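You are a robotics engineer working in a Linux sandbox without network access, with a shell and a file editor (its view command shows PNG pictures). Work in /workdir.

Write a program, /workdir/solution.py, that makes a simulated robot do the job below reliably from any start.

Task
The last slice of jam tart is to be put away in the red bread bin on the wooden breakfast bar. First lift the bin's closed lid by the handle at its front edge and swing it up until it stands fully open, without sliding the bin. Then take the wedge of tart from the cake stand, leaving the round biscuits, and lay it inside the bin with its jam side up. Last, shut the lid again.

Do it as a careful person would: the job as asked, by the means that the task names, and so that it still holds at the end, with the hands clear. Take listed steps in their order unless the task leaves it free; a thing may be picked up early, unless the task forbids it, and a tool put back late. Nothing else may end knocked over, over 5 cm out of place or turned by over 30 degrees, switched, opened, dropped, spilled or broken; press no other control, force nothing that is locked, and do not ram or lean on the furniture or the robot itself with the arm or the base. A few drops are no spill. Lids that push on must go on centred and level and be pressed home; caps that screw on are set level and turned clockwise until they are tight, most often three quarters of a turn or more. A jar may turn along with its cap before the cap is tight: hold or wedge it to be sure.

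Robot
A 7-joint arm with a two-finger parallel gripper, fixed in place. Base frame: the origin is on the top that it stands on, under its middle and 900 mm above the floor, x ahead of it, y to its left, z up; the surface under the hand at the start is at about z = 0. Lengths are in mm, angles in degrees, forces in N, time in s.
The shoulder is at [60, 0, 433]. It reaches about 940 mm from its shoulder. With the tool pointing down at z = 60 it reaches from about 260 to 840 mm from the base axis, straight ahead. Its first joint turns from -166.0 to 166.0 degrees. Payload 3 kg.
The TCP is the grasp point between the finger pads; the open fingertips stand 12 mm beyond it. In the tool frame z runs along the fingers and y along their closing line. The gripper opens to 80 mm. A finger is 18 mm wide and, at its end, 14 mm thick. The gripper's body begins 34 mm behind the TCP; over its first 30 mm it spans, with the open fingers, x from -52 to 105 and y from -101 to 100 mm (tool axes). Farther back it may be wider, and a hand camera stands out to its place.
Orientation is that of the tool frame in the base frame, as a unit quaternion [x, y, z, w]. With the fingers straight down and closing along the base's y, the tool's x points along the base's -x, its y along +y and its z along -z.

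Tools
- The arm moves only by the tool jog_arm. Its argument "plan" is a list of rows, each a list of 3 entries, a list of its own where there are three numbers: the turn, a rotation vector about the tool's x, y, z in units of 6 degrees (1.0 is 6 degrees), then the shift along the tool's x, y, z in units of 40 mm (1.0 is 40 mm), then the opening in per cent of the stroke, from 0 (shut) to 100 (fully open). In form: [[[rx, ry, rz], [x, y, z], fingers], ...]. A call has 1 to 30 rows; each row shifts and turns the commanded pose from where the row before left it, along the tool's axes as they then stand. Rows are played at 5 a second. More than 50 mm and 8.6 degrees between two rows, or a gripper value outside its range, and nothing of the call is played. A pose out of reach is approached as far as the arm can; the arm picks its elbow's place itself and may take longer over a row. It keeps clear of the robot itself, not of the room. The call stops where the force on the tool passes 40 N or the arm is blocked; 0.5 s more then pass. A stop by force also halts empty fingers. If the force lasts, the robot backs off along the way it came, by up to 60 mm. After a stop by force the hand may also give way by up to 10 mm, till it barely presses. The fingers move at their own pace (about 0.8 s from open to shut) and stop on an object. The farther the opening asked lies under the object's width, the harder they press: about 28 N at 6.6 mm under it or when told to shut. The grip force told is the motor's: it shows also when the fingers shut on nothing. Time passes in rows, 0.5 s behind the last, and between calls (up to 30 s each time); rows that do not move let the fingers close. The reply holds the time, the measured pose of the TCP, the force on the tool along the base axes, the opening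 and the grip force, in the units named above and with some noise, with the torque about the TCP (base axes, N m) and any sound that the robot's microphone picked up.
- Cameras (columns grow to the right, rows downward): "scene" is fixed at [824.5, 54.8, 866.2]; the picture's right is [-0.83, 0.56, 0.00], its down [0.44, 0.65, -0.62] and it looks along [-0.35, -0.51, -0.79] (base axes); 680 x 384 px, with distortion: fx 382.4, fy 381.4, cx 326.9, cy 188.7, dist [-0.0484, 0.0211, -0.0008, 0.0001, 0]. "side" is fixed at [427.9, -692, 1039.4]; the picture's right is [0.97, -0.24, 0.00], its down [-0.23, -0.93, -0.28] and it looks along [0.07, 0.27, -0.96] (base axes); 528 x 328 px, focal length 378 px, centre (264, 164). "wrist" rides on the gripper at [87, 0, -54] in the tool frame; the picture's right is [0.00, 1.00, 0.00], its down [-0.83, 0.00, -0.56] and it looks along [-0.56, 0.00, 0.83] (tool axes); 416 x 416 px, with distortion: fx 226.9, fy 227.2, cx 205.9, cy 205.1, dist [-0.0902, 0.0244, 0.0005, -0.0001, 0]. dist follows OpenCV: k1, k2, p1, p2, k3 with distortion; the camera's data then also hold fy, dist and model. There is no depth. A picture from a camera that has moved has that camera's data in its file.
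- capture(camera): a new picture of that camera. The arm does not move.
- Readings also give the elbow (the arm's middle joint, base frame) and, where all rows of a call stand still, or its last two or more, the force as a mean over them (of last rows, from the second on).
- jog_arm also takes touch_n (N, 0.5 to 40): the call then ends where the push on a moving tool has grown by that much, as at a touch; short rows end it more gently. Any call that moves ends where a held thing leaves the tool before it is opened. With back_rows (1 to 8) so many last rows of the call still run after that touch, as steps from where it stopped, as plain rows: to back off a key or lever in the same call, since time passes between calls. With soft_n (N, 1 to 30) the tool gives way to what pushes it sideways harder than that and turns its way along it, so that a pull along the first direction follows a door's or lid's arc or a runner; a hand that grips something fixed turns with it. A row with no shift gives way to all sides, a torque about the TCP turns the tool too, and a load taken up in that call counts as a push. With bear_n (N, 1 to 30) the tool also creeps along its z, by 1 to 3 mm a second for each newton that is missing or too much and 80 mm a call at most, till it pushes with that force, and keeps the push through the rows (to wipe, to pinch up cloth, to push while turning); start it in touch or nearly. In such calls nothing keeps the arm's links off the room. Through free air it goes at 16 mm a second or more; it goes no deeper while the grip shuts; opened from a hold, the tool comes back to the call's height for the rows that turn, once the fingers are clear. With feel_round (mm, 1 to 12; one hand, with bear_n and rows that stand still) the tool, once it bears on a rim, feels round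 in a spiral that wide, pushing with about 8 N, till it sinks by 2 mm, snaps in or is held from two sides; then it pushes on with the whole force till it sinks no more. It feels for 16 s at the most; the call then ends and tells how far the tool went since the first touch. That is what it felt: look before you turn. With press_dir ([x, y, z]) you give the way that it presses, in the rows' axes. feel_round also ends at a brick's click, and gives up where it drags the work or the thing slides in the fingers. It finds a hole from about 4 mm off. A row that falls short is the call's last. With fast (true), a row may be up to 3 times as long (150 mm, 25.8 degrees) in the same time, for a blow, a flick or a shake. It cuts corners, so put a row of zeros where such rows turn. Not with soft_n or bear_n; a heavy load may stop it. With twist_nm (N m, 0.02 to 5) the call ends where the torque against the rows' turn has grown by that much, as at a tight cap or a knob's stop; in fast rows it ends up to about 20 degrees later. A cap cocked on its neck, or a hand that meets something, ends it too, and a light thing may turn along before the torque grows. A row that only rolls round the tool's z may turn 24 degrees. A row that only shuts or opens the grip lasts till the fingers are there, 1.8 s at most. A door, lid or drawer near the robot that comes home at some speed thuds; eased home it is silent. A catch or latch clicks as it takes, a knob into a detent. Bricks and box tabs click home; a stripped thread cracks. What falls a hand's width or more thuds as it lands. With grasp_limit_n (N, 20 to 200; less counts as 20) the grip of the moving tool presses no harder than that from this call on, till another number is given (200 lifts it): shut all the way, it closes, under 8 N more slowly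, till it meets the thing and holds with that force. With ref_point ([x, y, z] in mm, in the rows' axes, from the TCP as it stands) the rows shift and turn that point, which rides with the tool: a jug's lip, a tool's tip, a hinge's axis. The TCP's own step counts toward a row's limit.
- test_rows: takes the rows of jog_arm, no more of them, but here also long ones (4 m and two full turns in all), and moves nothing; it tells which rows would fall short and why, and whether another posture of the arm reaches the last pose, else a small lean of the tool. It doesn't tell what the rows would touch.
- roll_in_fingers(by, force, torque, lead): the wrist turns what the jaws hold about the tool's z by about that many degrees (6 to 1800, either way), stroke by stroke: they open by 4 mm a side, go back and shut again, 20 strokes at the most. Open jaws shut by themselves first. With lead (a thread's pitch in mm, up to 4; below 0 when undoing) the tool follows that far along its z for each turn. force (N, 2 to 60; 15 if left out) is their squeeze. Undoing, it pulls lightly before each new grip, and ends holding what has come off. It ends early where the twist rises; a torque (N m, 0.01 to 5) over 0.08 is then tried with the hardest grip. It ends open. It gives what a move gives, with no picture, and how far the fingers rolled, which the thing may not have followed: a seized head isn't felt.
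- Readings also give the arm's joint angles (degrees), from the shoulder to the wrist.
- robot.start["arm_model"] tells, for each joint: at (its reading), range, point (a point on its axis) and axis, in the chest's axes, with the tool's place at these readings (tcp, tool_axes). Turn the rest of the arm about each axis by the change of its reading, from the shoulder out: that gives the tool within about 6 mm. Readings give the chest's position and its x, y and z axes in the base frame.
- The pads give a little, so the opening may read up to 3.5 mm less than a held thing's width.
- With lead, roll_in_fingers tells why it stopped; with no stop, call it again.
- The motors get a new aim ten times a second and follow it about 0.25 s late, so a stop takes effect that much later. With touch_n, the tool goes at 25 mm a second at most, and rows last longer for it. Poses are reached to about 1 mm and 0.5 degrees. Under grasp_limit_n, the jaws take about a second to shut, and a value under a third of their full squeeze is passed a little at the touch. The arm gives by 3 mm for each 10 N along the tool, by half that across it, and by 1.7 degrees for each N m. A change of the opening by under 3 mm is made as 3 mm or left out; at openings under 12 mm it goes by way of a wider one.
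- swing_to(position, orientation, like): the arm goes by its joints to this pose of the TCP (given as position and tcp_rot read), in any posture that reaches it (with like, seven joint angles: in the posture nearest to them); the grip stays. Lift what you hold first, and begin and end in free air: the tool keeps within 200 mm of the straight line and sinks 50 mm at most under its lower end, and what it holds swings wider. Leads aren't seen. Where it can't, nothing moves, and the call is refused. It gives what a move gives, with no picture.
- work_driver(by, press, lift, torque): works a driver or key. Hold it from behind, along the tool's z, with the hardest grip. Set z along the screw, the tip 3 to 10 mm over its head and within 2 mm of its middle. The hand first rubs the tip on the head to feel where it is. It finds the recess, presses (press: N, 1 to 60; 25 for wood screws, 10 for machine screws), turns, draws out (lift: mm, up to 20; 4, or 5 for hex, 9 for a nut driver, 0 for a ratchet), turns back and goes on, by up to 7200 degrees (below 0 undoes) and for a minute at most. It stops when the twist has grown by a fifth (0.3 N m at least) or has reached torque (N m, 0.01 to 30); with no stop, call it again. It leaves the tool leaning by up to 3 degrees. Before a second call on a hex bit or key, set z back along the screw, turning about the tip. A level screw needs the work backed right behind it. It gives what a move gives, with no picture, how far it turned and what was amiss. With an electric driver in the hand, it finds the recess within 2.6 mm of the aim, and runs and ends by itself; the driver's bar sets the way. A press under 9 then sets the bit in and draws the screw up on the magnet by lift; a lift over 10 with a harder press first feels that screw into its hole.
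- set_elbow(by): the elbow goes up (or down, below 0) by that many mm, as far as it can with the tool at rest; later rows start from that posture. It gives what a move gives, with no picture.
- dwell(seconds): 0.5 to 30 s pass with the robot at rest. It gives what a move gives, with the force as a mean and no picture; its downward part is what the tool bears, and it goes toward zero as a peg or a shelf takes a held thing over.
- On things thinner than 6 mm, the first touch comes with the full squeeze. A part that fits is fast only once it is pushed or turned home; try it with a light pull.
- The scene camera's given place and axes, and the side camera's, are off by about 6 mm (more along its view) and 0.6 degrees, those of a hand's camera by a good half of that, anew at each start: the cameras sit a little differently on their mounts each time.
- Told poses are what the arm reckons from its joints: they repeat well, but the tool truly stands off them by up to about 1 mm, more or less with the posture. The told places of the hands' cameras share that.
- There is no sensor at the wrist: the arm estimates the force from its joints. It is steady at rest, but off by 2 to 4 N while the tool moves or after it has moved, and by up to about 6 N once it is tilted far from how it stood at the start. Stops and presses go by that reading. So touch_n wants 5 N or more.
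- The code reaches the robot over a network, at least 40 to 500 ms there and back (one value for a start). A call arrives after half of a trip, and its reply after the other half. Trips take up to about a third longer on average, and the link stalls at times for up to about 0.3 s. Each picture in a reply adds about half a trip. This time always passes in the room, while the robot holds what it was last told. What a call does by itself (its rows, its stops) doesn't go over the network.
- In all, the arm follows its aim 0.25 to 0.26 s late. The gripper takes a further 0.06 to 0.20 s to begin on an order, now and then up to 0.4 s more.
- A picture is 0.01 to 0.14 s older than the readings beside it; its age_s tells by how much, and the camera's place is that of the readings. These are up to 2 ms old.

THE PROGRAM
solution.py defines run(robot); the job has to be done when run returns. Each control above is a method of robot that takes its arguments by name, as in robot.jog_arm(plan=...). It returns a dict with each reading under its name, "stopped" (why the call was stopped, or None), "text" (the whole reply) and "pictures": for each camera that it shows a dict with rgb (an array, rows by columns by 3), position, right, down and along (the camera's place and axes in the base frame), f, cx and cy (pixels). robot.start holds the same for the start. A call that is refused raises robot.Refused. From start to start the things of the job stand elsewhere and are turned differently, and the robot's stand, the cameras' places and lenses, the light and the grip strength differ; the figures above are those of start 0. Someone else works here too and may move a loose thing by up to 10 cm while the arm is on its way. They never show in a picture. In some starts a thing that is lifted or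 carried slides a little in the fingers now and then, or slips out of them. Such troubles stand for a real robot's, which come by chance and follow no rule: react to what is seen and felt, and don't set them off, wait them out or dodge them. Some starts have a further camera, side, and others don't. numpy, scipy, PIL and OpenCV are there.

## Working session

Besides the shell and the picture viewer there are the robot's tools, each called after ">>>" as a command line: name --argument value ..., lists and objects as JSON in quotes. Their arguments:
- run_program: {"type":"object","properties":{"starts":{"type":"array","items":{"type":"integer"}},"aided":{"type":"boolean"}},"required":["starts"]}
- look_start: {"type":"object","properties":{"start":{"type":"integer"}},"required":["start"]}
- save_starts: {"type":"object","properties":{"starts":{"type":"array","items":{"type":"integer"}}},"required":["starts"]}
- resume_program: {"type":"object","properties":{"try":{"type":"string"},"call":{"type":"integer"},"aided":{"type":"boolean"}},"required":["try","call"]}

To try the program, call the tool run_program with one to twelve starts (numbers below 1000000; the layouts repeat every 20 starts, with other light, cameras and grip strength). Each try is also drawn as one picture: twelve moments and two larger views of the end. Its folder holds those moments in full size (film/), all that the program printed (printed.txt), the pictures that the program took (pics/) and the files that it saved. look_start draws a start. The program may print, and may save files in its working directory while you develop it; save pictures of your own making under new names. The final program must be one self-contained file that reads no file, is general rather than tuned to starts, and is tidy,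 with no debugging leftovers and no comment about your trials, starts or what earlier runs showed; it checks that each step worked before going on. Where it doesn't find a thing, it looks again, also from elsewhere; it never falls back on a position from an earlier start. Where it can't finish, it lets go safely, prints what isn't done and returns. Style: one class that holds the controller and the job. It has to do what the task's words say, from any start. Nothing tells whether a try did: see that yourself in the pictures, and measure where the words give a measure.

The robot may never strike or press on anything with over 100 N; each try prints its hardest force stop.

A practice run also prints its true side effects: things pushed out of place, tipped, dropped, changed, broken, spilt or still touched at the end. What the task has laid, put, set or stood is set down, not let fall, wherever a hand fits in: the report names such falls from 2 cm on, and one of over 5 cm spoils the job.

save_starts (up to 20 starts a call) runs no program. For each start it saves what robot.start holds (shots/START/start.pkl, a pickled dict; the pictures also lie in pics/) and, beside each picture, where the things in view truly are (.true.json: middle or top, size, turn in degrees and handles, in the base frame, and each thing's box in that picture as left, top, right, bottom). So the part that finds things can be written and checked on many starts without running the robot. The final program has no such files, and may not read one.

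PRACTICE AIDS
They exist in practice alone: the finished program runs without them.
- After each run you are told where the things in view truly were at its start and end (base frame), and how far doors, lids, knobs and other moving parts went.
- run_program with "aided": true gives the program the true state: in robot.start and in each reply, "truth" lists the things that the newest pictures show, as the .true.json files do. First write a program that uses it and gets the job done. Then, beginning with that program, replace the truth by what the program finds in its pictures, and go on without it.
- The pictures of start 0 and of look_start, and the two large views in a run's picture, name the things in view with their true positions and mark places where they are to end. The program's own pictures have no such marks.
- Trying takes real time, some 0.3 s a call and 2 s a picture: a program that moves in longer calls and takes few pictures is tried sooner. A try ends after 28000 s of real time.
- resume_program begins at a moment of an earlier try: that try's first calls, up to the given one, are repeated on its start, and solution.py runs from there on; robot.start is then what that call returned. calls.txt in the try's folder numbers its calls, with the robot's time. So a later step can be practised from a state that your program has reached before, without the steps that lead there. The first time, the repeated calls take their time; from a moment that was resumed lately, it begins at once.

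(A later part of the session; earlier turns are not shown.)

```bash
cd /workdir; ls; ls src dev; wc -l src/*.py; cat src/b_ctl.py
```

```text
bak
build.sh
buildr.sh
buildx.sh
dev
pics
runs
shots
solution.py
src
start0
dev:
a.png
cam.py
ch.py
cl.py
cov.py
cov2.py
crop.py
ed.py
edge.py
ev.py
ev10.py
ev11.py
ev12.py
ev13.py
ev14.py
ev15.py
ev16.py
ev17.py
ev18.py
ev19.py
ev2.py
ev3.py
ev4.py
ev5.py
ev6.py
ev7.py
ev8.py
ev9.py
exp12.py
exp_bal.py
gaphead.py
head.py
kin.py
lib.py
lint.py
m_scene0.png
m_scene1.png
m_side0.png
m_side1.png
m_wrist.png
mont.py
mounts.pkl
ortho.py
ov.py
pad.py
plantest.py
plantest2.py
pt.py
pt10.py
pt11.py
pt2.py
pt3.py
pt4.py
pt5.py
pt6.py
pt7.py
pt8.py
pt9.py
set.py
shape.py
shape2.py
show.py
sol_020.py
strip.py
summ.py
t1.py
t2.py
t3.py
t4.py
t5.py
t6.py
t7.py
t8.py
t9.py
tart_g.pkl
tart_g0.5.pkl
tart_g1.0.pkl
top.py
v.py

src:
a2_see.py
a_head.py
b_ctl.py
c_plan.py
d_look.py
e_job.py
r1.py
r2.py
r3.py
r4.py
r5.py
r6.py
r7.py
r8.py
r9.py
x1.py
x2.py
x3.py
x4.py
x5.py
x6.py
x7.py
x_base.py
y_run.py
z_dev.py
z_res.py
   407 src/a2_see.py
   319 src/a_head.py
   122 src/b_ctl.py
   225 src/c_plan.py
   181 src/d_look.py
   261 src/e_job.py
     5 src/r1.py
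    18 src/r2.py
    16 src/r3.py
    21 src/r4.py
     7 src/r5.py
     7 src/r6.py
    14 src/r7.py
    14 src/r8.py
    15 src/r9.py
    11 src/x1.py
    21 src/x2.py
    15 src/x3.py
    13 src/x4.py
    19 src/x5.py
    18 src/x6.py
    23 src/x7.py
    27 src/x_base.py
     4 src/y_run.py
    89 src/z_dev.py
    16 src/z_res.py
  1888 total


class TartJob:
    """The robot's controller and the job."""

    def __init__(self, robot):
        self.robot = robot
        self.chain = arm_chain(robot.start["arm_model"], np.array(robot.start["chest position"]))
        self.note(robot.start)
        self.opening = 80.0
        self.cameras = list(robot.start["pictures"])
        self.camera = np.linalg.inv(self.tool) @ view_of(robot.start["pictures"]["wrist"])["eye"]
        self.mount = np.eye(4)      # from the hand camera's given pose to its true one
        self.pad_views, self.pad_scores = [], 0.0
        self.bin, self.bin_views, self.lid = None, [], 0.0
        self.stand = None
        self.tart, self.jam_up = None, True
        self.balance, self.squash = BALANCE, SQUASH
        self.rake_bearings = itertools.cycle((0, 60, -60))

    # ------------------------------------------------------------ moving

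    def note(self, reply):
        """Takes in the readings of a reply."""
        self.tool = pose(reply["position"], Rotation.from_quat(reply["tcp_rot"]).as_matrix())
        self.aim = self.tool
        self.q = np.radians(reply["joint angles"])
        self.gap, self.squeeze = reply["finger_gap"], reply["finger_force"]
        self.stopped = reply.get("stopped")

    def row(self, a, b):
        move = np.linalg.inv(a) @ b
        spin = Rotation.from_matrix(move[:3, :3]).as_rotvec(degrees=True)
        return [(spin / 6).tolist(), (move[:3, 3] / 40).tolist(), float(np.clip(self.opening / 0.8, 0, 100))]

    def glide(self, goals, step=30.0, spin=6.0, held=False, **how):
        """Moves the tool through the poses by rows of at most `step` and `spin`. False if it was stopped.
        While the hand is `held` by something, the rows go on from the last aim, not from the reading."""
        poses = [self.aim if held else self.tool]
        for goal in goals:
            distance, angle = apart(poses[-1], goal)
            poses += between(poses[-1], goal, int(np.ceil(max(distance / step, angle / spin, 1e-6))))
        if "touch_n" in how and not held:
            poses += poses[-1:] * 2     # such a call returns at once, so let the arm catch up in it
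        for first in range(1, len(poses), 30):
            part = [self.aim if held else self.tool] + poses[first:first + 30]
            self.note(self.robot.jog_arm(plan=[self.row(a, b) for a, b in zip(part, part[1:])], **how))
            if self.stopped:
                return False
            self.aim = part[-1]
        distance, angle = apart(self.tool, poses[-1])
        return distance < 12 and angle < 4

    def remaining(self, goals):
        """The goals that still lie ahead after a stop on the way through them."""
        nearest = int(np.argmin([apart(self.tool, goal)[0] for goal in goals]))
        if nearest + 1 < len(goals):
            nearest += apart(self.tool, goals[nearest + 1])[0] <= apart(goals[nearest], goals[nearest + 1])[0]
        return goals[nearest:]

    def feel(self, goals, step, touch, held=False):
        """Moves gently through the poses. A touch is tried again; False if the tool then gets no farther."""
        for attempt in range(6):
            before = self.tool
            if self.glide(goals, step=step, held=held, touch_n=touch):
                return True
            if apart(self.tool, goals[-1])[0] < 0.7:
                return True
            if attempt and apart(self.tool, before)[0] < 2.5:
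                break
            goals = self.remaining(goals)
        return False

    def fingers(self, opening):
        """Opens or shuts the fingers with the arm at rest."""
        aim, self.opening = self.aim, opening
        self.note(self.robot.jog_arm(plan=[self.row(aim, aim)]))
        if not self.stopped:
            self.aim = aim

    def wait(self, seconds):
        aim = self.aim
        self.note(self.robot.dwell(seconds=seconds))
        self.aim = aim

    def swing(self, goal):
        """Goes by the joints to a posture. False if there is no clear way or the arm didn't get there."""
        marks = self.transit(goal, hollow=self.lid > LID_OPEN - 5)
        if marks is None:
            return False
        for a, b in zip(marks, marks[1:]):
            for q in np.linspace(a, b, 1 + int(np.ceil(np.abs(b - a).max() / np.radians(50))))[1:]:
                tool = forward(self.chain, q[None])[0][0]
                try:
                    self.note(self.robot.swing_to(position=tool[:3, 3].tolist(), like=np.degrees(q).tolist(),
                                                  orientation=Rotation.from_matrix(tool[:3, :3]).as_quat().tolist()))
                except self.robot.Refused:
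                    return False
                if self.stopped:
                    return False
        return True

    def in_reach(self, goals):
        """Asks the robot whether it can take the tool through these poses from where it is."""
        poses = [self.tool] + list(goals)
        reply = self.robot.test_rows(plan=[self.row(a, b) for a, b in zip(poses, poses[1:])])
        return "every row is in reach" in reply["text"]

    def take_up(self, options, hollow=False):
        """Goes to the start of the best option that the arm can follow to its end, and returns its choice."""
        tried = []
        for choice, postures in self.rank(options, hollow):
            if any(np.abs(postures[0] - q).max() < 0.3 for q in tried):
                continue
            tried.append(postures[0])
            path = forward(self.chain, postures)[0]
            if self.swing(postures[0]) and (len(path) == 1 or self.in_reach(path[1:])):
                return choice
            if len(tried) == 6:
                break
        return None
```

```bash
cd /workdir; cat src/c_plan.py; cat dev/pt.py; cat dev/pt10.py
```

```text
    # ------------------------------------------------------------ planning

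    def room(self, points, hollow):
        """Distance from each point to the nearest thing. Unknown things are under CLUTTER_Z or over LAMP_Z."""
        rooms = [robot_distance(points, self.chain), LAMP_Z - points[..., 2]]
        if self.bin is None:
            rooms.append(points[..., 2] - CLUTTER_Z)
        else:
            at_bin = local(self.bin, points)
            out, _, ground = (0, 0, BAR_Z) if self.tart is None else local(self.bin, self.tart[:3, 3])
            clear, ground = max(CLEAR_X, out + 125), min(ground, BAR_Z)
            rooms += [bin_distance(at_bin, hollow),
                      points[..., 2] - np.interp(at_bin[..., 0], (clear, max(clear + 60, 560)), (ground, CLUTTER_Z))]
            if self.stand is not None:
                beyond = np.abs(at_bin[..., 1]) - abs(local(self.bin, self.stand)[1]) - STAND_RADIUS
                beyond = np.minimum(beyond, CLEAR_X - at_bin[..., 0])
                rooms.append(points[..., 2] - np.interp(beyond, (0, 80), (ground, BAR_CLUTTER_Z)))
        if self.stand is not None:
            rooms.append(stand_distance(points, self.stand, STAND_Z + 22))
        return np.min(rooms, axis=0)

    def hand_room(self, tools, hollow):
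        return (self.room(carried(tools, HAND_BALLS[:, :3]), hollow) - HAND_BALLS[:, 3]).min(-1)

    def arm_room(self, q, hollow):
        """For each posture, how far the arm stays from things, and the hand from the upper arm."""
        tool, points, _, links = forward(self.chain, q)
        centres, radii = arm_balls(self.chain, links)
        to_upper_arm = rod_distance(carried(tool, HAND_BALLS[:, :3]), points[:, :1], points[:, 2:3]).min(-1) - 80
        return np.minimum((self.room(centres, hollow) - radii).min(-1), to_upper_arm)

    def posture_cost(self, q, hollow):
        """Cost of each posture for the arm's nearness to things, to itself and to its joints' stops."""
        low, high = self.chain["limits"]
        play = np.degrees(np.minimum(q - low, high - q).min(-1))
        return shortfall(self.arm_room(q, hollow), 35.0) + shortfall(play, 20.0)

    def seeds(self, goals):
        """Postures to start the search for each goal from: the present one and five swings of the elbow."""
        wrist = goals[:, :3, 3] - 207 * goals[:, :3, 2] - self.chain["points"][0]
        bearing = np.arctan2(wrist[:, 1], wrist[:, 0])
        seeds = [np.tile(self.q, (len(goals), 1))]
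        for swing in (0, -35, 35, -75, 75):
            q = np.tile(np.radians([swing, 20, -swing, 110, 0, 50, 0]), (len(goals), 1))
            q[:, 0] += bearing
            roll = forward(self.chain, q)[0][:, :3, :3].transpose(0, 2, 1) @ goals[:, :3, :3]
            roll = np.arctan2(roll[:, 1, 0] - roll[:, 0, 1], roll[:, 0, 0] + roll[:, 1, 1])
            middle = self.chain["limits"][:, 6].mean()
            q[:, 6] = middle + np.radians(wrap(np.degrees(roll - middle)))
            seeds.append(np.clip(q, *self.chain["limits"]))
        return np.stack(seeds, 1)

    def rank(self, options, hollow=False, from_here=False):
        """Sorts options, each (choice, cost, tool path), by how well the arm can follow their paths.
        Returns the feasible ones as (choice, postures along the path), best first."""
        if not options:
            return []
        paths = np.array([option[2] for option in options])
        cost = np.array([option[1] for option in options]) + shortfall(self.hand_room(paths, hollow).min(-1), 14.0)
        which = np.argsort(cost)[:400]
        seeds = self.seeds(paths[which, 0])[:, :1 if from_here else None]
        which = np.repeat(which, seeds.shape[1])
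        q, miss = inverse(self.chain, seeds.reshape(-1, 7), paths[which, 0], 20)
        cost = cost[which] + 0.25 * np.abs(q - self.q).sum(-1) + 1000 * (miss > 1)
        postures, worst = q[:, None], self.posture_cost(q, hollow)
        for step in range(1, paths.shape[1]):
            alive = cost + worst < 1000
            which, cost, worst, postures = which[alive], cost[alive], worst[alive], postures[alive]
            if not len(which):
                return []
            q, miss = inverse(self.chain, postures[:, -1], paths[which, step], 4)
            leap = np.clip(np.abs(q - postures[:, -1]).max(-1) - 0.45, 0, None)
            worst = np.maximum(worst, self.posture_cost(q, hollow) + 20 * leap + 1000 * (miss > 1.5))
            postures = np.concatenate([postures, q[:, None]], axis=1)
        cost += worst
        return [(options[which[i]][0], postures[i]) for i in np.argsort(cost) if cost[i] < 1000]

    def lid_options(self, start, end):
        """Ways to hold the handle while the lid goes from one angle to another."""
        options = []
        for hold in itertools.product((1, -1), (44, 49, 54), (48, 56, 68, 82), (0, -12, 12, -24, 24, -36, 36),
                                      (0, -25, 25)):
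            _, slope_shut, slope_open, slant, along = hold
            arc = [self.bin @ handle_grip(hold, lid) for lid in np.linspace(start, end, 7)]
            path = [backed(arc[0], 130), backed(arc[0], 60)] + arc + [backed(arc[-1], 45), backed(arc[-1], 90)]
            cost = (slant / 20) ** 2 + abs(along) / 50 + abs(slope_open - slope_shut) / 60
            options.append((hold, cost, path))
        return options

    def carry_path(self, tart, grip, route):
        """The tool's way with the tart from where it lies to the bin's floor. A route is: how far the
        tart is turned, how deep in the bin it is laid, and how it passes the bin's side wall."""
        spin, depth, out, height, early = route
        x, y, z = local(self.bin, tart[:3, 3])
        if abs(y) > BIN_INNER_HALF:
            side = np.clip(y, -BIN_HALF - 25, BIN_HALF + 25)
            corners = [(out, side, height, early), (0.75 * out + 30, side / 4, max(1.35 * height - 95, CARRY_Z), 1)]
        else:
            out = max(x, min(80 + 2 * abs(spin), 190))
            corners = [(out, 0.7 * y, CARRY_Z, 0), (out, 0, CARRY_Z, 1)]
        marks = [(x, y, max(z + 20, HINGE_Z + 16), 0), *corners, (min(out, depth + 50), 0, CARRY_Z, 1),
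                 (depth, 0, HINGE_Z + 14, 1), (depth, 0, HINGE_Z, 1)]
        return [tart @ grip] + [flat_pose(*apply(self.bin, mark[:3]), yaw_of(tart) + spin * mark[3]) @ grip
                                for mark in through(marks, (5, 4, 3, 2, 1))]

    def over(self, tart, grip, height):
        """A pose on the way down to a grip on the tart. That way comes from its narrow end, so that the
        fingers need little room beside it, and in the bin from under the roof's edge."""
        tool = tart @ shifted(grip, (-0.45 * min(height, 23), 0, 0))
        inside = self.support(tool[:3, 3]) == HINGE_Z
        return shifted(tool, height * UP + inside * max(height - 23, 0) * self.bin[:3, 0])

    def carry_options(self, tart, places):
        """Ways to take the tart and to lay it in the bin at one of the places."""
        grips = [(cost, tart_grip(flip, lean, self.balance)) for cost, flip, lean in TART_GRIPS]
        options = []
        for (cost, heading, depth), (toll, *passing) in itertools.product(places, PASSES):
            route = (wrap(yaw_of(self.bin) + heading - yaw_of(tart)), depth, *passing)
            way = np.array(self.carry_path(tart, np.eye(4), route))
            body = carried(way[2:], TART_OUTLINE)
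            at_bin = local(self.bin, body)
            room = min(bin_distance(at_bin, True).min(), stand_distance(body, self.stand, STAND_Z + 8).min())
            cost += toll + shortfall(room, 12.0) + abs(route[0]) / 150 + depth / 25
            for grip_cost, grip in grips if cost < 1000 else ():
                path = list(way @ grip)
                path = [self.over(tart, grip, 85)] + path + self.way_out(path)
                options.append(((grip, route), cost + grip_cost, path))
        return options

    def turn_options(self, tart):
        """Ways to turn over a tart that lies at this pose in the bin."""
        tip = local(self.bin, apply(tart, TART_OUTLINE[0]))
        away, options = (TURN_X - tip[0]) * self.bin[:3, 0] @ tart[:3, :3], []
        for (cost, lean), way in itertools.product(TURN_GRIPS, (1, -1)):
            grip = tart_grip(1, lean, 0)
            grip[0, 3] += TURN_PINCH - apply(grip, PAD_CORNER)[0]
            path = list(tart @ turn_path(grip, way, away))
            options.append(((grip, way, away), cost, [self.over(tart, grip, 85), *path, backed(path[-1], 70)]))
        return options

    def turning_places(self):
        """Places at which the arm can turn the tart over and, as a last resort, one to take a new grip at."""
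        options = [((heading, depth), cost, path) for heading, depth in TURN_PLACES
                   for _, cost, path in self.turn_options(self.bin @ flat_pose(depth, 0, HINGE_Z, heading))]
        places = dict.fromkeys(place for place, _ in self.rank(options, hollow=True))
        return [(3 * order, *place) for order, place in enumerate(places)] + [(40, 180, 115)]

    def rake_options(self, tart, liked):
        """Ways to slide the tart into the open with the shut fingers, best in the bin's direction `liked`."""
        middle = apply(tart, (BALANCE, 0, 0))
        rim = apply(tart, through([*TART_OUTLINE, TART_OUTLINE[0]], (12, 3, 3, 12)))
        hands = [flat_pose(0, 0, 2, yaw) @ tart_grip(1, lean, 0) for yaw in range(0, 360, 30) for lean in RAKE_LEANS]
        options = []
        for bearing, length in itertools.product(range(-75, 76, 15), (40, 75, 110)):
            start = flat_pose(*middle, yaw_of(self.bin) + bearing)
            way, (ahead, aside, _) = start[:3, 0], local(start, rim).T
            end = (middle + length * way) * (1, 1, 0)
            openness = self.room(end + np.outer((115, 190), UP), True).min()
            scraping = bin_distance(local(self.bin, rim + np.linspace(15, length, 6)[:, None, None] * way), True).min()
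            cost = abs(bearing - liked) / 15 + length / 30 - openness / 5 + shortfall(scraping, 10.0)
            for hand in hands if cost < 900 else ():
                tips = apply(hand, SHUT_FINGERS)
                back = ahead[np.abs(aside) < 24].min() - tips[tips[:, 2] < TART_THICK + 3, 0].max() - 6
                behind = start @ shifted(hand, (back, -hand[1, 3], 0))
                last = shifted(behind, (length + 6) * way)
                path = np.array([backed(shifted(behind, 25 * UP), 70), shifted(behind, 25 * UP), behind, last,
                                 shifted(last, 25 * UP - 10 * way)])
                walls = bin_distance(local(self.bin, path[:, :3, 3]), True).min() - 20
                options.append((list(path), cost + 5 * (1 + hand[2, 2]) + shortfall(walls, 10.0), path))
        return options

    def tip_options(self, tart):
        """Ways to tip a tart that stands on an edge onto its base, with the shut fingers high on its face."""
        corners, way = apply(tart, TART_OUTLINE), 0.35 * UP - tart[:3, 2] * (1, 1, 0)
        end = (apply(tart, (BALANCE, 0, 0)) + corners[corners[:, 2].argmax()]) / 2 + 9 * UP
        options = []
        for yaw, lean in itertools.product(range(0, 360, 30), RAKE_LEANS):
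            last = flat_pose(*end, yaw) @ tart_grip(1, lean, PAD_HALF)
            first = shifted(last, -45 * way)
            path = np.array([backed(shifted(first, 40 * UP), 70), first, last, shifted(last, 40 * UP)])
            walls = bin_distance(local(self.bin, path[:, :3, 3]), True).min() - 20
            if last[:2, 2] @ way[:2] > -0.1:
                options.append((list(path), 5 * (1 + last[2, 2]) + shortfall(walls, 10.0), path))
        return options

    @staticmethod
    def way_out(path):
        """The open hand's way back from the end of a carry, over the tart."""
        return [shifted(path[-1], 20 * UP), shifted(path[-4], 10 * UP), shifted(path[-7], 15 * UP)]

    def view_options(self, target, distance, facing=None):
        """Poses from which the hand's camera sees the target above the fingers, best along `facing`."""
        options = []
        for yaw, tilt, reach in itertools.product(range(0, 360, 30), (-20, 0, 15, 30), (1.0, 0.85, 1.2)):
            axes = turn(UP, yaw) @ turn((0, -1, 0), tilt) @ np.diag([-1.0, 1, -1])
            sight = axes @ (-0.34, 0, 0.94)
            tool = pose(target - reach * distance * sight - axes @ self.camera[:3, 3], axes)
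            cost = 5 * abs(reach - 1) + 4 * np.linalg.norm(sight - (-UP if facing is None else facing))
            options.append((tool, cost + shortfall(self.hand_room(tool, False), 80.0), [tool]))
        return options

    def transit(self, goal, hollow):
        """Postures that lead to the goal posture, clear of everything, or None."""
        ends = np.array([self.q, goal])
        vias, easy = [ends], dict(self.chain, limits=self.chain["limits"] + np.radians([[6], [-6]]))
        for rise in (70, 150, 260):
            tools = forward(self.chain, vias[-1])[0]
            spoke = (tools[:, :3, 3] - self.chain["points"][0]) * (1, 1, 0)
            tools[:, :3, 3] += 0.25 * spoke * (480 / np.linalg.norm(spoke, axis=1, keepdims=True) - 1) * (rise > 70)
            tools[:, 2, 3] = forward(self.chain, ends)[0][:, 2, 3] + rise
            vias.append(inverse(easy, vias[-1], tools, 12)[0])
        best, best_cost = None, 1000.0
        for up, down in itertools.product(range(4), repeat=2):
            marks = [via[0] for via in vias[:up + 1]] + [via[1] for via in vias[down::-1]]
            q = np.vstack([np.linspace(a, b, 3 + int(np.abs(b - a).max() / 0.06)) for a, b in zip(marks, marks[1:])])
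            tools = forward(self.chain, q)[0]
            tips = self.room(carried(tools, np.array([[0, -47.0, 3], [0, 47, 3]])), hollow).min(-1) - 12
            off_ends = np.linalg.norm(tools[:, None, :3, 3] - tools[[0, -1], :3, 3], axis=-1).min(-1)
            under_way, cost = np.abs(q - ends[:, None]).max(-1).min(0) > 0.05, 0.6 * (up + down)
            for room, plenty in ((np.minimum(self.hand_room(tools, hollow), tips), 60), (self.arm_room(q, hollow), 35)):
                wanted = np.minimum(max(min(room[0], room[-1]), 1.0) + 0.3 * off_ends, plenty)
                cost += shortfall(room, wanted)[under_way].max(initial=0)
            if cost < best_cost:
                best, best_cost = marks, cost
        return best
import sys,time; sys.path.insert(0,'/workdir/dev')
from kin import load
import pickle,glob
exec(''.join(open(f'/workdir/src/{n}.py').read() for n in ('a_head','a2_see','b_ctl','c_plan','d_look','e_job')).replace("        cost += worst\n","        cost += worst; self.costs=np.sort(cost)\n"))
np.set_printoptions(precision=0,suppress=True,linewidth=200)
def setup(s):
    d,T=load(s); p=TartJob.__new__(TartJob); p.chain=arm_chain(d['arm_model'],np.array(d['chest position'])); p.q=np.radians(d['joint angles'])
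    piv=T['bread bin lid']['pivot']; p.bin=flat_pose(piv[0],piv[1],0,T['bread bin']['yaw']-90); p.tart=None; p.jam_up=True; p.lid=78
    t=T['jam tart slice']; tart=flat_pose(*t['centre'][:2],100,t['yaw'])
    st=[v for k,v in T.items() if k.startswith('cake')]
    if st: p.stand=np.array([*st[0]['centre'][:2],100.])
    else: p.stand=max((spot_stand(view_of(v), (150, 0), 950) for v in d['pictures'].values()),key=lambda f:f[0])[1]
    return p,tart
if __name__=='__main__':
  for s in range(20):
    p,tart=setup(s); out=[]
    for h in range(-45,46,15):
        r=p.rank([((d,c[1]),cost,path) for d in (105,120,132) for c,cost,path in p.turn_options(p.bin@flat_pose(d,0,HINGE_Z,h),0)],hollow=True)
        out.append(f'{p.costs[0]:3.0f}({r[0][0][0]},{r[0][0][1]:2d})' if r else '     -     ')
    print(f'{s:2d}',*out,local(p.bin,(0,0,0))[:2],local(p.bin,p.stand)[:2])
  path=np.array(p.turn_options(p.bin@flat_pose(120,0,HINGE_Z,0))[0][2]); print(p.hand_room(path,True)); print(local(p.bin,path[:,:3,3]).T)
from pt import *
def diag(p,goal,hollow):
    ends=np.array([p.q,goal]); vias=[ends]
    for rise in (70,150,260):
        tools=forward(p.chain,vias[-1])[0]
        spoke=(tools[:,:3,3]-p.chain["points"][0])*(1,1,0)
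        tools[:,:3,3]+=0.25*spoke*(480/np.linalg.norm(spoke,axis=1,keepdims=True)-1)*(rise>70)
        tools[:,2,3]=forward(p.chain,ends)[0][:,2,3]+rise
        vias.append(inverse(p.chain,vias[-1],tools,8)[0])
    q=np.array([v[0] for v in vias]+[v[1] for v in vias[::-1]]); tools,_,_,links=forward(p.chain,q); c,r=arm_balls(p.chain,links)
    print('   hand',p.hand_room(tools,hollow),'arm',(p.room(c,hollow)-r).min(-1),'cost',p.posture_cost(q,hollow),'q',np.degrees(q[0]),np.degrees(q[3]))
for run in ('040_start146','040_start151'):
    S=pickle.load(open(f'/workdir/runs/{run}/shots.pkl','rb')); p,t=setup(int(run[9:])%20); p.balance=13
    s=S[42 if '146' in run else 25]; p.bin,p.stand,p.tart,p.camera=s['bin'],s['stand'],s['tart'],s['camera']
    places=PLACES if '146' in run else [(0,45,143)]
    r=p.rank(p.carry_options(p.tart,places),True)
    for (grip,route),Q in r[:3]:
        p.q=Q[-1]; T=p.carry_path(s['tart'],np.eye(4),route)[-1]; p.tart=T
        v=p.rank(p.view_options(T[:3,3],320,-p.bin[:3,:3]@(0.6,0,0.8)),True)
        ok=p.transit(v[0][1][0],True) is not None
        print(run,grip[0,0],grip[0,2],np.array(route),ok,local(p.bin,forward(p.chain,Q[-1:])[0][0][:3,3]))
        if not ok: diag(p,v[0][1][0],True)
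```

```bash
cd /workdir; cat src/a_head.py; cat runs/062_start242/calls.txt; cat runs/062_start242/printed.txt
```

```text
"""Put the slice of jam tart away in the bread bin: open the lid, lay the tart in, shut the lid.

Lengths are in mm, forces in N; angles are in degrees except for joint vectors (radians).
"""
import itertools

import cv2
import numpy as np
from scipy import ndimage
from scipy.spatial import ConvexHull
from scipy.spatial.transform import Rotation

UP = np.array([0.0, 0.0, 1.0])

# The bin. Its own frame: origin under the middle of the hinge at z = 0, x out through the front,
# y along the hinge, z up. The lid's angle is 0 when shut.
BAR_Z = 20.0
HINGE_Z = 30.0
BIN_RADIUS = 175.5
BIN_BACK = -87.0
BIN_HALF = 190.0
BIN_INNER_HALF = 179.0
LID_RADIUS = 169.2
HANDLE_RADIUS = 205.5
HANDLE_ANGLE = 12.0
HANDLE_HALF = 55.0
LETTERS_ANGLE = 33.5
LID_OPEN = 78.0

# The cake stand and the tart. The tart's own frame: origin in the middle of its length on its
# underside, x from the tip to the crust, z up.
STAND_RADIUS = 150.0
GOLD_RING = 142.5
GREEN_RING = 96.0
STAND_Z = 100.0
TART_OUTLINE = np.array([[-54.0, 0, 0], [50, 28.5, 0], [54, 0, 0], [50, -28.5, 0]])
TART_TOP = 15.8
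TART_THICK = 17.0
TART_CELL = 2.0             # the grid that it is searched for on
# The edges that it can come to stand on: the bearing of each one's normal, and its distance from the origin.
TART_EDGES = [(105, 16.7), (-105, 16.7), (22, 51.8), (-17, 50.7)]
LYING_FLAT = (8, 8, 0.5, 0.1, 0.1, 8)       # how far a fit may move it: along and about x, y and z
LYING_ANYHOW = (8, 8, 8, 8, 8, 8)
BALANCE = 13.0              # the slice hangs level when it is pinched at this x
SQUASH = 2.4                # how far under its width the fingers shut on it
LIGHT_PINCH = 0.8           # the least force that carries it
FIRM_PINCH = 1.0            # and that turns it over
TART_STIFFNESS = 0.8        # N for each mm
# Ways to grip it: (cost, flip, lean), see tart_grip.
TART_GRIPS = [(0, 1, 0), (0.3, 1, 12), (0.3, -1, 0), (0.8, -1, -12), (1.5, -1, 12), (1.5, 1, -12),
              (8, -1, 32), (8, 1, -32)]
# Where it may be laid, in the bin's frame: (cost, heading, x).
PLACES = [*itertools.product([0], (0, 30, -30, 60, -60, 180), (45, 65, 85)),
          *itertools.product([0], (120, -120, 150, -150), (65, 85, 105))]
CARRY_Z = 56.0
# How it may pass the bin's side wall, best low and wide: (cost, x, z, share of its turn that is made by then).
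PASSES = [(0, 245, CARRY_Z, 0), (0.3, 290, CARRY_Z, 0.5), (1, 285, 120, 0.6), (1.5, 285, 120, 0),
          (4, 245, 120, 0.5), (4.5, 245, 120, 0), (8, 195, 160, 0.5), (10, 145, 195, 0.5)]
# Where a fallen slice is looked for: x and y in the bin's frame, with y counted toward the stand.
SEARCH_ON_BAR = [(90, 0), (230, 200), (240, 420), (200, -150)]
SEARCH_ON_COUNTER = [(310, 0), (370, 220), (370, 440)]
RAKE_LEANS = (0, 25, -25, -50)
# A slice that has fallen on its face is turned over in the bin's mouth, pinched near its crust.
TURN_PLACES = [(heading, 132 + abs(heading) / 4) for heading in range(-60, 61, 15)]
TURN_PINCH = 30.0
TURN_GRIPS = [(0, -52), (3, -45), (8, -40)]       # (cost, lean)
TURN_X = 193.0              # where it hangs while it is rolled

# The gripper, in the tool frame; a finger's y counts from its pad's face.
PAD_HALF = 9.0
TIP_LENGTH = 12.0
HANDLE_OPENING = 24.0
PAD_EDGES = np.array([[(8.3, 3.5, 12), (8.3, 8.3, 12)], [(8.3, 9.3, 11), (8.3, 9.3, -2.4)],
                      [(6.8, 7.9, -3.4), (-6.8, 7.9, -3.4)], [(-8.3, 6.9, -3.4), (-8.3, 3, -3.4)]])
FINGER_PARTS = [np.array(list(itertools.product((-9, 9), (-0.5, 14), (-4, 12)))),
                np.array([(x, y, z) for x in (-10, 10)
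                          for y, z in ((7, -3), (17, -3), (9, -36), (34, -36), (34, -24))])]
SHUT_FINGERS = np.array(list(itertools.product((-9, 9), (-16, 16), range(-12, 13, 4))))
PAD_CORNER = (-8.3, 0, -3.4)
PALM_EDGE = (18.0, 0, -34)
# Shifts of the hand's camera on its mount that are tried, in its own axes.
MOUNT_SHIFTS = np.array(list(itertools.product(range(-14, 15), range(-14, 15), range(-18, 19, 3))), float)
FAINT_EDGE = 0.02

# The arm as balls: (joints that carry it, joint point that it hangs from, offset at zero angles, radius).
ARM_BALLS = [(3, 3, (0, 55, 0), 60), (4, 3, (0, -55, 0), 60), (4, 3, (-82, 0, 70), 60),
             (5, 4, (0, 0, -240), 58), (5, 4, (0, 40, -170), 52), (5, 4, (0, 80, -90), 40),
             (5, 4, (0, 80, 0), 52), (5, 4, (0, 20, 0), 52), (6, 4, (-44, 0, 0), 50),
             (6, 4, (-88, 0, -30), 47), (6, 4, (-88, 0, 0), 48), (6, 4, (-88, 0, 30), 47),
             (6, 4, (-88, 0, 55), 46), (6, 4, (-88, 0, 80), 46)]
# The hand as balls in the tool frame: x, y, z, radius.
HAND_BALLS = np.array(
    [(x, y, -42, 8) for x in (-13, 13) for y in np.linspace(-93, 93, 9)]
    + [(x, y, z, 8) for x in (-24, 24) for y in (-94, -47, 0, 47, 94) for z in (-66, -92)]
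    + [(x, y, -135, 12) for x in (-26, 26) for y in (-88, 88)]
    + [(-40, 0, -57, 17), (-40, 0, -80, 17), (94, 0, -63, 22), (60, 0, -88, 10)], float)
CLEAR_X = 340.0             # the counter is bare up to here in the bin's frame, and round a fallen tart
CLUTTER_Z = 310.0           # things on it stay under this height
BAR_CLUTTER_Z = 200.0       # those on the bar, past the stand, under this one
LAMP_Z = 870.0              # lamps hang over this one
# The robot's own stand: the plate as a box, the camera pole as a place and a radius.
ROBOT_PLATE = np.array([[-205.0, -135, 0], [155, 220, 100]])
ROBOT_POLE = (np.array([-168.0, 165]), 30.0)


# ---------------------------------------------------------------- poses

def turn(axis, degrees):
    return Rotation.from_rotvec(np.radians(degrees) * np.asarray(axis, float)).as_matrix()


def pose(position, axes=np.eye(3)):
    matrix = np.eye(4)
    matrix[:3, :3], matrix[:3, 3] = axes, position
    return matrix


def flat_pose(x, y, z, yaw):
    return pose((x, y, z), turn(UP, yaw))


def turned_about(point, axis, degrees):
    axes = turn(axis, degrees)
    return pose(point - axes @ point, axes)


def yaw_of(frame):
    return np.degrees(np.arctan2(frame[1, 0], frame[0, 0]))


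def wrap(degrees):
    return (degrees + 180.0) % 360.0 - 180.0


def apply(frame, points):
    return np.asarray(points, float) @ frame[:3, :3].T + frame[:3, 3]


def local(frame, points):
    return (np.asarray(points, float) - frame[:3, 3]) @ frame[:3, :3]


def shifted(frame, by):
    return pose(frame[:3, 3] + by, frame[:3, :3])


def backed(frame, by):
    return shifted(frame, -by * frame[:3, 2])


def between(a, b, count):
    """`count` poses in even steps from a (left out) to b."""
    spin = Rotation.from_matrix(a[:3, :3].T @ b[:3, :3]).as_rotvec()
    shares = np.arange(1, count + 1)[:, None] / count
    steps = np.tile(np.eye(4), (count, 1, 1))
    steps[:, :3, :3] = a[:3, :3] @ Rotation.from_rotvec(shares * spin).as_matrix()
    steps[:, :3, 3] = a[:3, 3] + shares * (b[:3, 3] - a[:3, 3])
    return list(steps)


def apart(a, b):
    """Distance and angle between two poses."""
    cosine = (np.trace(a[:3, :3].T @ b[:3, :3]) - 1) / 2
    return np.linalg.norm(a[:3, 3] - b[:3, 3]), np.degrees(np.arccos(np.clip(cosine, -1, 1)))


def handle_point(lid, along=0.0):
    angle = np.radians(HANDLE_ANGLE + lid)
    return np.array([HANDLE_RADIUS * np.cos(angle), along, HINGE_Z + HANDLE_RADIUS * np.sin(angle)])


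def handle_grip(hold, lid):
    """The tool's pose on the handle, in the bin's frame. A hold is: the side that the camera is on,
    the tool's slope with the lid shut and open, its slant along the bar and its place on the bar."""
    side, slope_shut, slope_open, slant, along = hold
    slope = slope_shut + (slope_open - slope_shut) * lid / LID_OPEN
    level = np.array([[0, 0, -1], [side, 0, 0], [0, -side, 0]], float)
    axes = turn((0, -1, 0), slope) @ level @ turn((0, 1, 0), slant)
    return backed(pose(handle_point(lid, along), axes), 2.0)


def tart_grip(flip, lean, pinch):
    """The tool's pose on the tart, in the tart's frame, with the pads' edges at x = `pinch`. The camera
    is at the tip's end unless `flip` is -1; a positive lean points the fingers toward the crust."""
    axes = turn((0, -1, 0), lean) @ np.diag([-flip, flip, -1.0])
    cos, sin = np.cos(np.radians(lean)), np.sin(np.radians(lean))
    height = 1.5 + TIP_LENGTH * cos + PAD_HALF * abs(sin)
    contact = 7.0 + abs(lean) / 8
    return pose((pinch - PAD_HALF / cos - (height - contact) * sin / cos, 0, height), axes)


def through(marks, counts):
    """Rows that lead through the marks, with so many even steps from each to the next."""
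    legs = [np.linspace(a, b, count + 1)[1:] for a, b, count in zip(marks, marks[1:], counts)]
    return np.vstack([marks[0], *legs])


def turn_path(grip, way, away, pivot=None):
    """The tool's way, in the tart's frame, that turns the slice over. As the pads rise it pivots between
    them, by `pivot` or else till it hangs from them. Shifted by `away`, it is rolled half round, set on
    its tip and laid down."""
    full = np.degrees(np.arccos(-grip[0, 2]))
    lack = 0.0 if pivot is None else max(full - pivot, 0.0)
    out = lack / 160
    marks = [(0, 0, 0, 0, 0), (50, full, 0, 0.05, 0), (90, full, 0, 1, 9), (90, full, 180, 0.7, 9),
             (68, full, 180, 0, 14), (68 + lack, full - lack, 180, out, 1 + 0.3 * max(lack - 22, 0)),
             (52, full, 180, out, -1), (22, full + 36, 180, out, 0)]
    return np.array([pose(share * away + lift * UP) @ turned_about(TART_OUTLINE[0], (0, -1, 0), slope)
                     @ turned_about(TART_THICK / 2 * UP, (way, 0, 0), roll)
                     @ turned_about(apply(grip, PAD_CORNER), (0, 1, 0), angle) @ grip
                     for slope, angle, roll, share, lift in through(marks, (4, 3, 6, 2, 1, 3, 2))])


def tart_width(x):
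    return 35.5 + 0.536 * x


# ---------------------------------------------------------------- the arm's kinematics, for many postures at once

def arm_chain(model, chest):
    """The joints' points and axes and the tool's pose at zero angles, and the joints' ranges."""
    axes = np.array(model["axis"], float)
    given = dict(points=np.array(model["point"]) + chest, axes=axes / np.linalg.norm(axes, axis=1)[:, None],
                 tool=pose(np.array(model["tcp"]) + chest, np.array(model["tool_axes"]).T))
    tool, points, axes, _ = forward(given, -np.radians([model["at"]]))
    limits = np.array(model["range"], float).T
    limits[0, 3], limits[1, 5] = 28.0, 140.0        # short of the stretched elbow and of the folded wrist
    return dict(points=points[0], axes=axes[0], tool=tool[0], limits=np.radians(limits))


def forward(chain, q):
    """Tool poses, joint points, joint axes and link motions for the postures q."""
    link = np.tile(np.eye(4), (len(q), 1, 1))
    links, points, axes = [link], [], []
    for point, axis, angle in zip(chain["points"], chain["axes"], q.T):
        points.append(link[:, :3, :3] @ point + link[:, :3, 3])
        axes.append(link[:, :3, :3] @ axis)
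        twist = np.zeros((4, 4))
        twist[:3, :3] = np.cross(np.eye(3), axis)
        twist[:3, 3] = np.cross(point, axis)
        angle = angle[:, None, None]
        link = link @ (np.eye(4) + np.sin(angle) * twist + (1 - np.cos(angle)) * (twist @ twist))
        links.append(link)
    return link @ chain["tool"], np.stack(points, 1), np.stack(axes, 1), links


def inverse(chain, q, goals, rounds):
    """Damped least-norm steps from q to the goals. Returns the postures and how far they miss."""
    lever = 300.0
    for left in range(rounds, -1, -1):
        tool, points, axes, _ = forward(chain, q)
        spin = Rotation.from_matrix(goals[:, :3, :3] @ tool[:, :3, :3].transpose(0, 2, 1)).as_rotvec()
        error = np.hstack([(goals[:, :3, 3] - tool[:, :3, 3]) / lever, spin])
        if not left:
            return q, lever * np.linalg.norm(error, axis=1)
        columns = np.concatenate([np.cross(axes, tool[:, None, :3, 3] - points) / lever, axes], axis=2)
        normal = columns.transpose(0, 2, 1) @ columns + 0.002 * np.eye(6)
        step = (columns @ np.linalg.solve(normal, error[:, :, None]))[:, :, 0]
        step /= np.maximum(1.0, np.abs(step).max(axis=1, keepdims=True) / 0.5)
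        q = np.clip(q + step, *chain["limits"])


def arm_balls(chain, links):
    centres = [links[carried][:, :3, :3] @ (chain["points"][joint] + offset) + links[carried][:, :3, 3]
               for carried, joint, offset, _ in ARM_BALLS]
    return np.stack(centres, 1), np.array([ball[3] for ball in ARM_BALLS], float)


def carried(frames, points):
    """Points that ride with each of the frames."""
    return np.einsum("...ij,mj->...mi", frames[..., :3, :3], points) + frames[..., None, :3, 3]


# ---------------------------------------------------------------- distances to the things around

def outside(*excess):
    """Signed distance to a solid, from the amounts by which a point lies beyond each of its bounds."""
    excess = np.stack(np.broadcast_arrays(*excess))
    return np.linalg.norm(np.maximum(excess, 0), axis=0) + np.minimum(excess.max(axis=0), 0)


def rod_distance(points, a, b):
    along = b - a
    share = np.clip(((points - a) * along).sum(-1) / (along * along).sum(-1), 0, 1)
    return np.linalg.norm(points - a - share[..., None] * along, axis=-1)


def bin_distance(points, hollow):
    """Distance to the bin, in its frame: as a solid, or as walls with the lid and handle up."""
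    x, y, height = points[..., 0], np.abs(points[..., 1]), points[..., 2] - HINGE_Z
    rim = np.hypot(np.maximum(x, 0), np.maximum(height, 0)) - BIN_RADIUS
    solid = outside(rim, BIN_BACK - x, y - BIN_HALF)
    if not hollow:
        return solid
    roof = outside(x - 38, y - BIN_HALF, BIN_BACK - x, 160 - height, height - BIN_RADIUS)
    handle = outside(np.abs(x) - 5, y - HANDLE_HALF - 5, 160 - height, height - HANDLE_RADIUS - 5)
    walls = np.maximum(solid, np.minimum(BIN_INNER_HALF - y, x - BIN_BACK - 10))
    return np.minimum(walls, np.minimum(roof, handle))


def stand_distance(points, stand, top):
    return outside(np.linalg.norm(points[..., :2] - stand[:2], axis=-1) - STAND_RADIUS, points[..., 2] - top)


def robot_distance(points, chain):
    """Distance to the robot's plate, pole and column."""
    low, high = ROBOT_PLATE
    shoulder = chain["points"][0]
    plate = outside(*np.moveaxis(np.maximum(low - points, points - high), -1, 0))
    pole = np.linalg.norm(points[..., :2] - ROBOT_POLE[0], axis=-1) - ROBOT_POLE[1]
    girth = np.interp(points[..., 2], (100, 240, 340, 400), (100, 70, 75, 125))
    column = rod_distance(points, shoulder * (1, 1, 0), shoulder - 60 * UP) - girth
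    return np.minimum(plate, np.minimum(pole, column))


def shortfall(room, wanted):
    """A cost that is 0 with the wanted room and grows steeply as the room runs out."""
    lack = np.clip(1 - room / wanted, 0, None)
    return 10 * lack ** 2 + 1000 * (room < 0.1 * wanted)
1 0.2 s capture
2 0.6 s capture
3 1.2 s capture
4 3.4 s capture
5 6.1 s capture
6 8.7 s capture
7 11.4 s capture
Not done: open the lid, lay the tart in the bin, shut the lid (the lid does not stand fully open).
```

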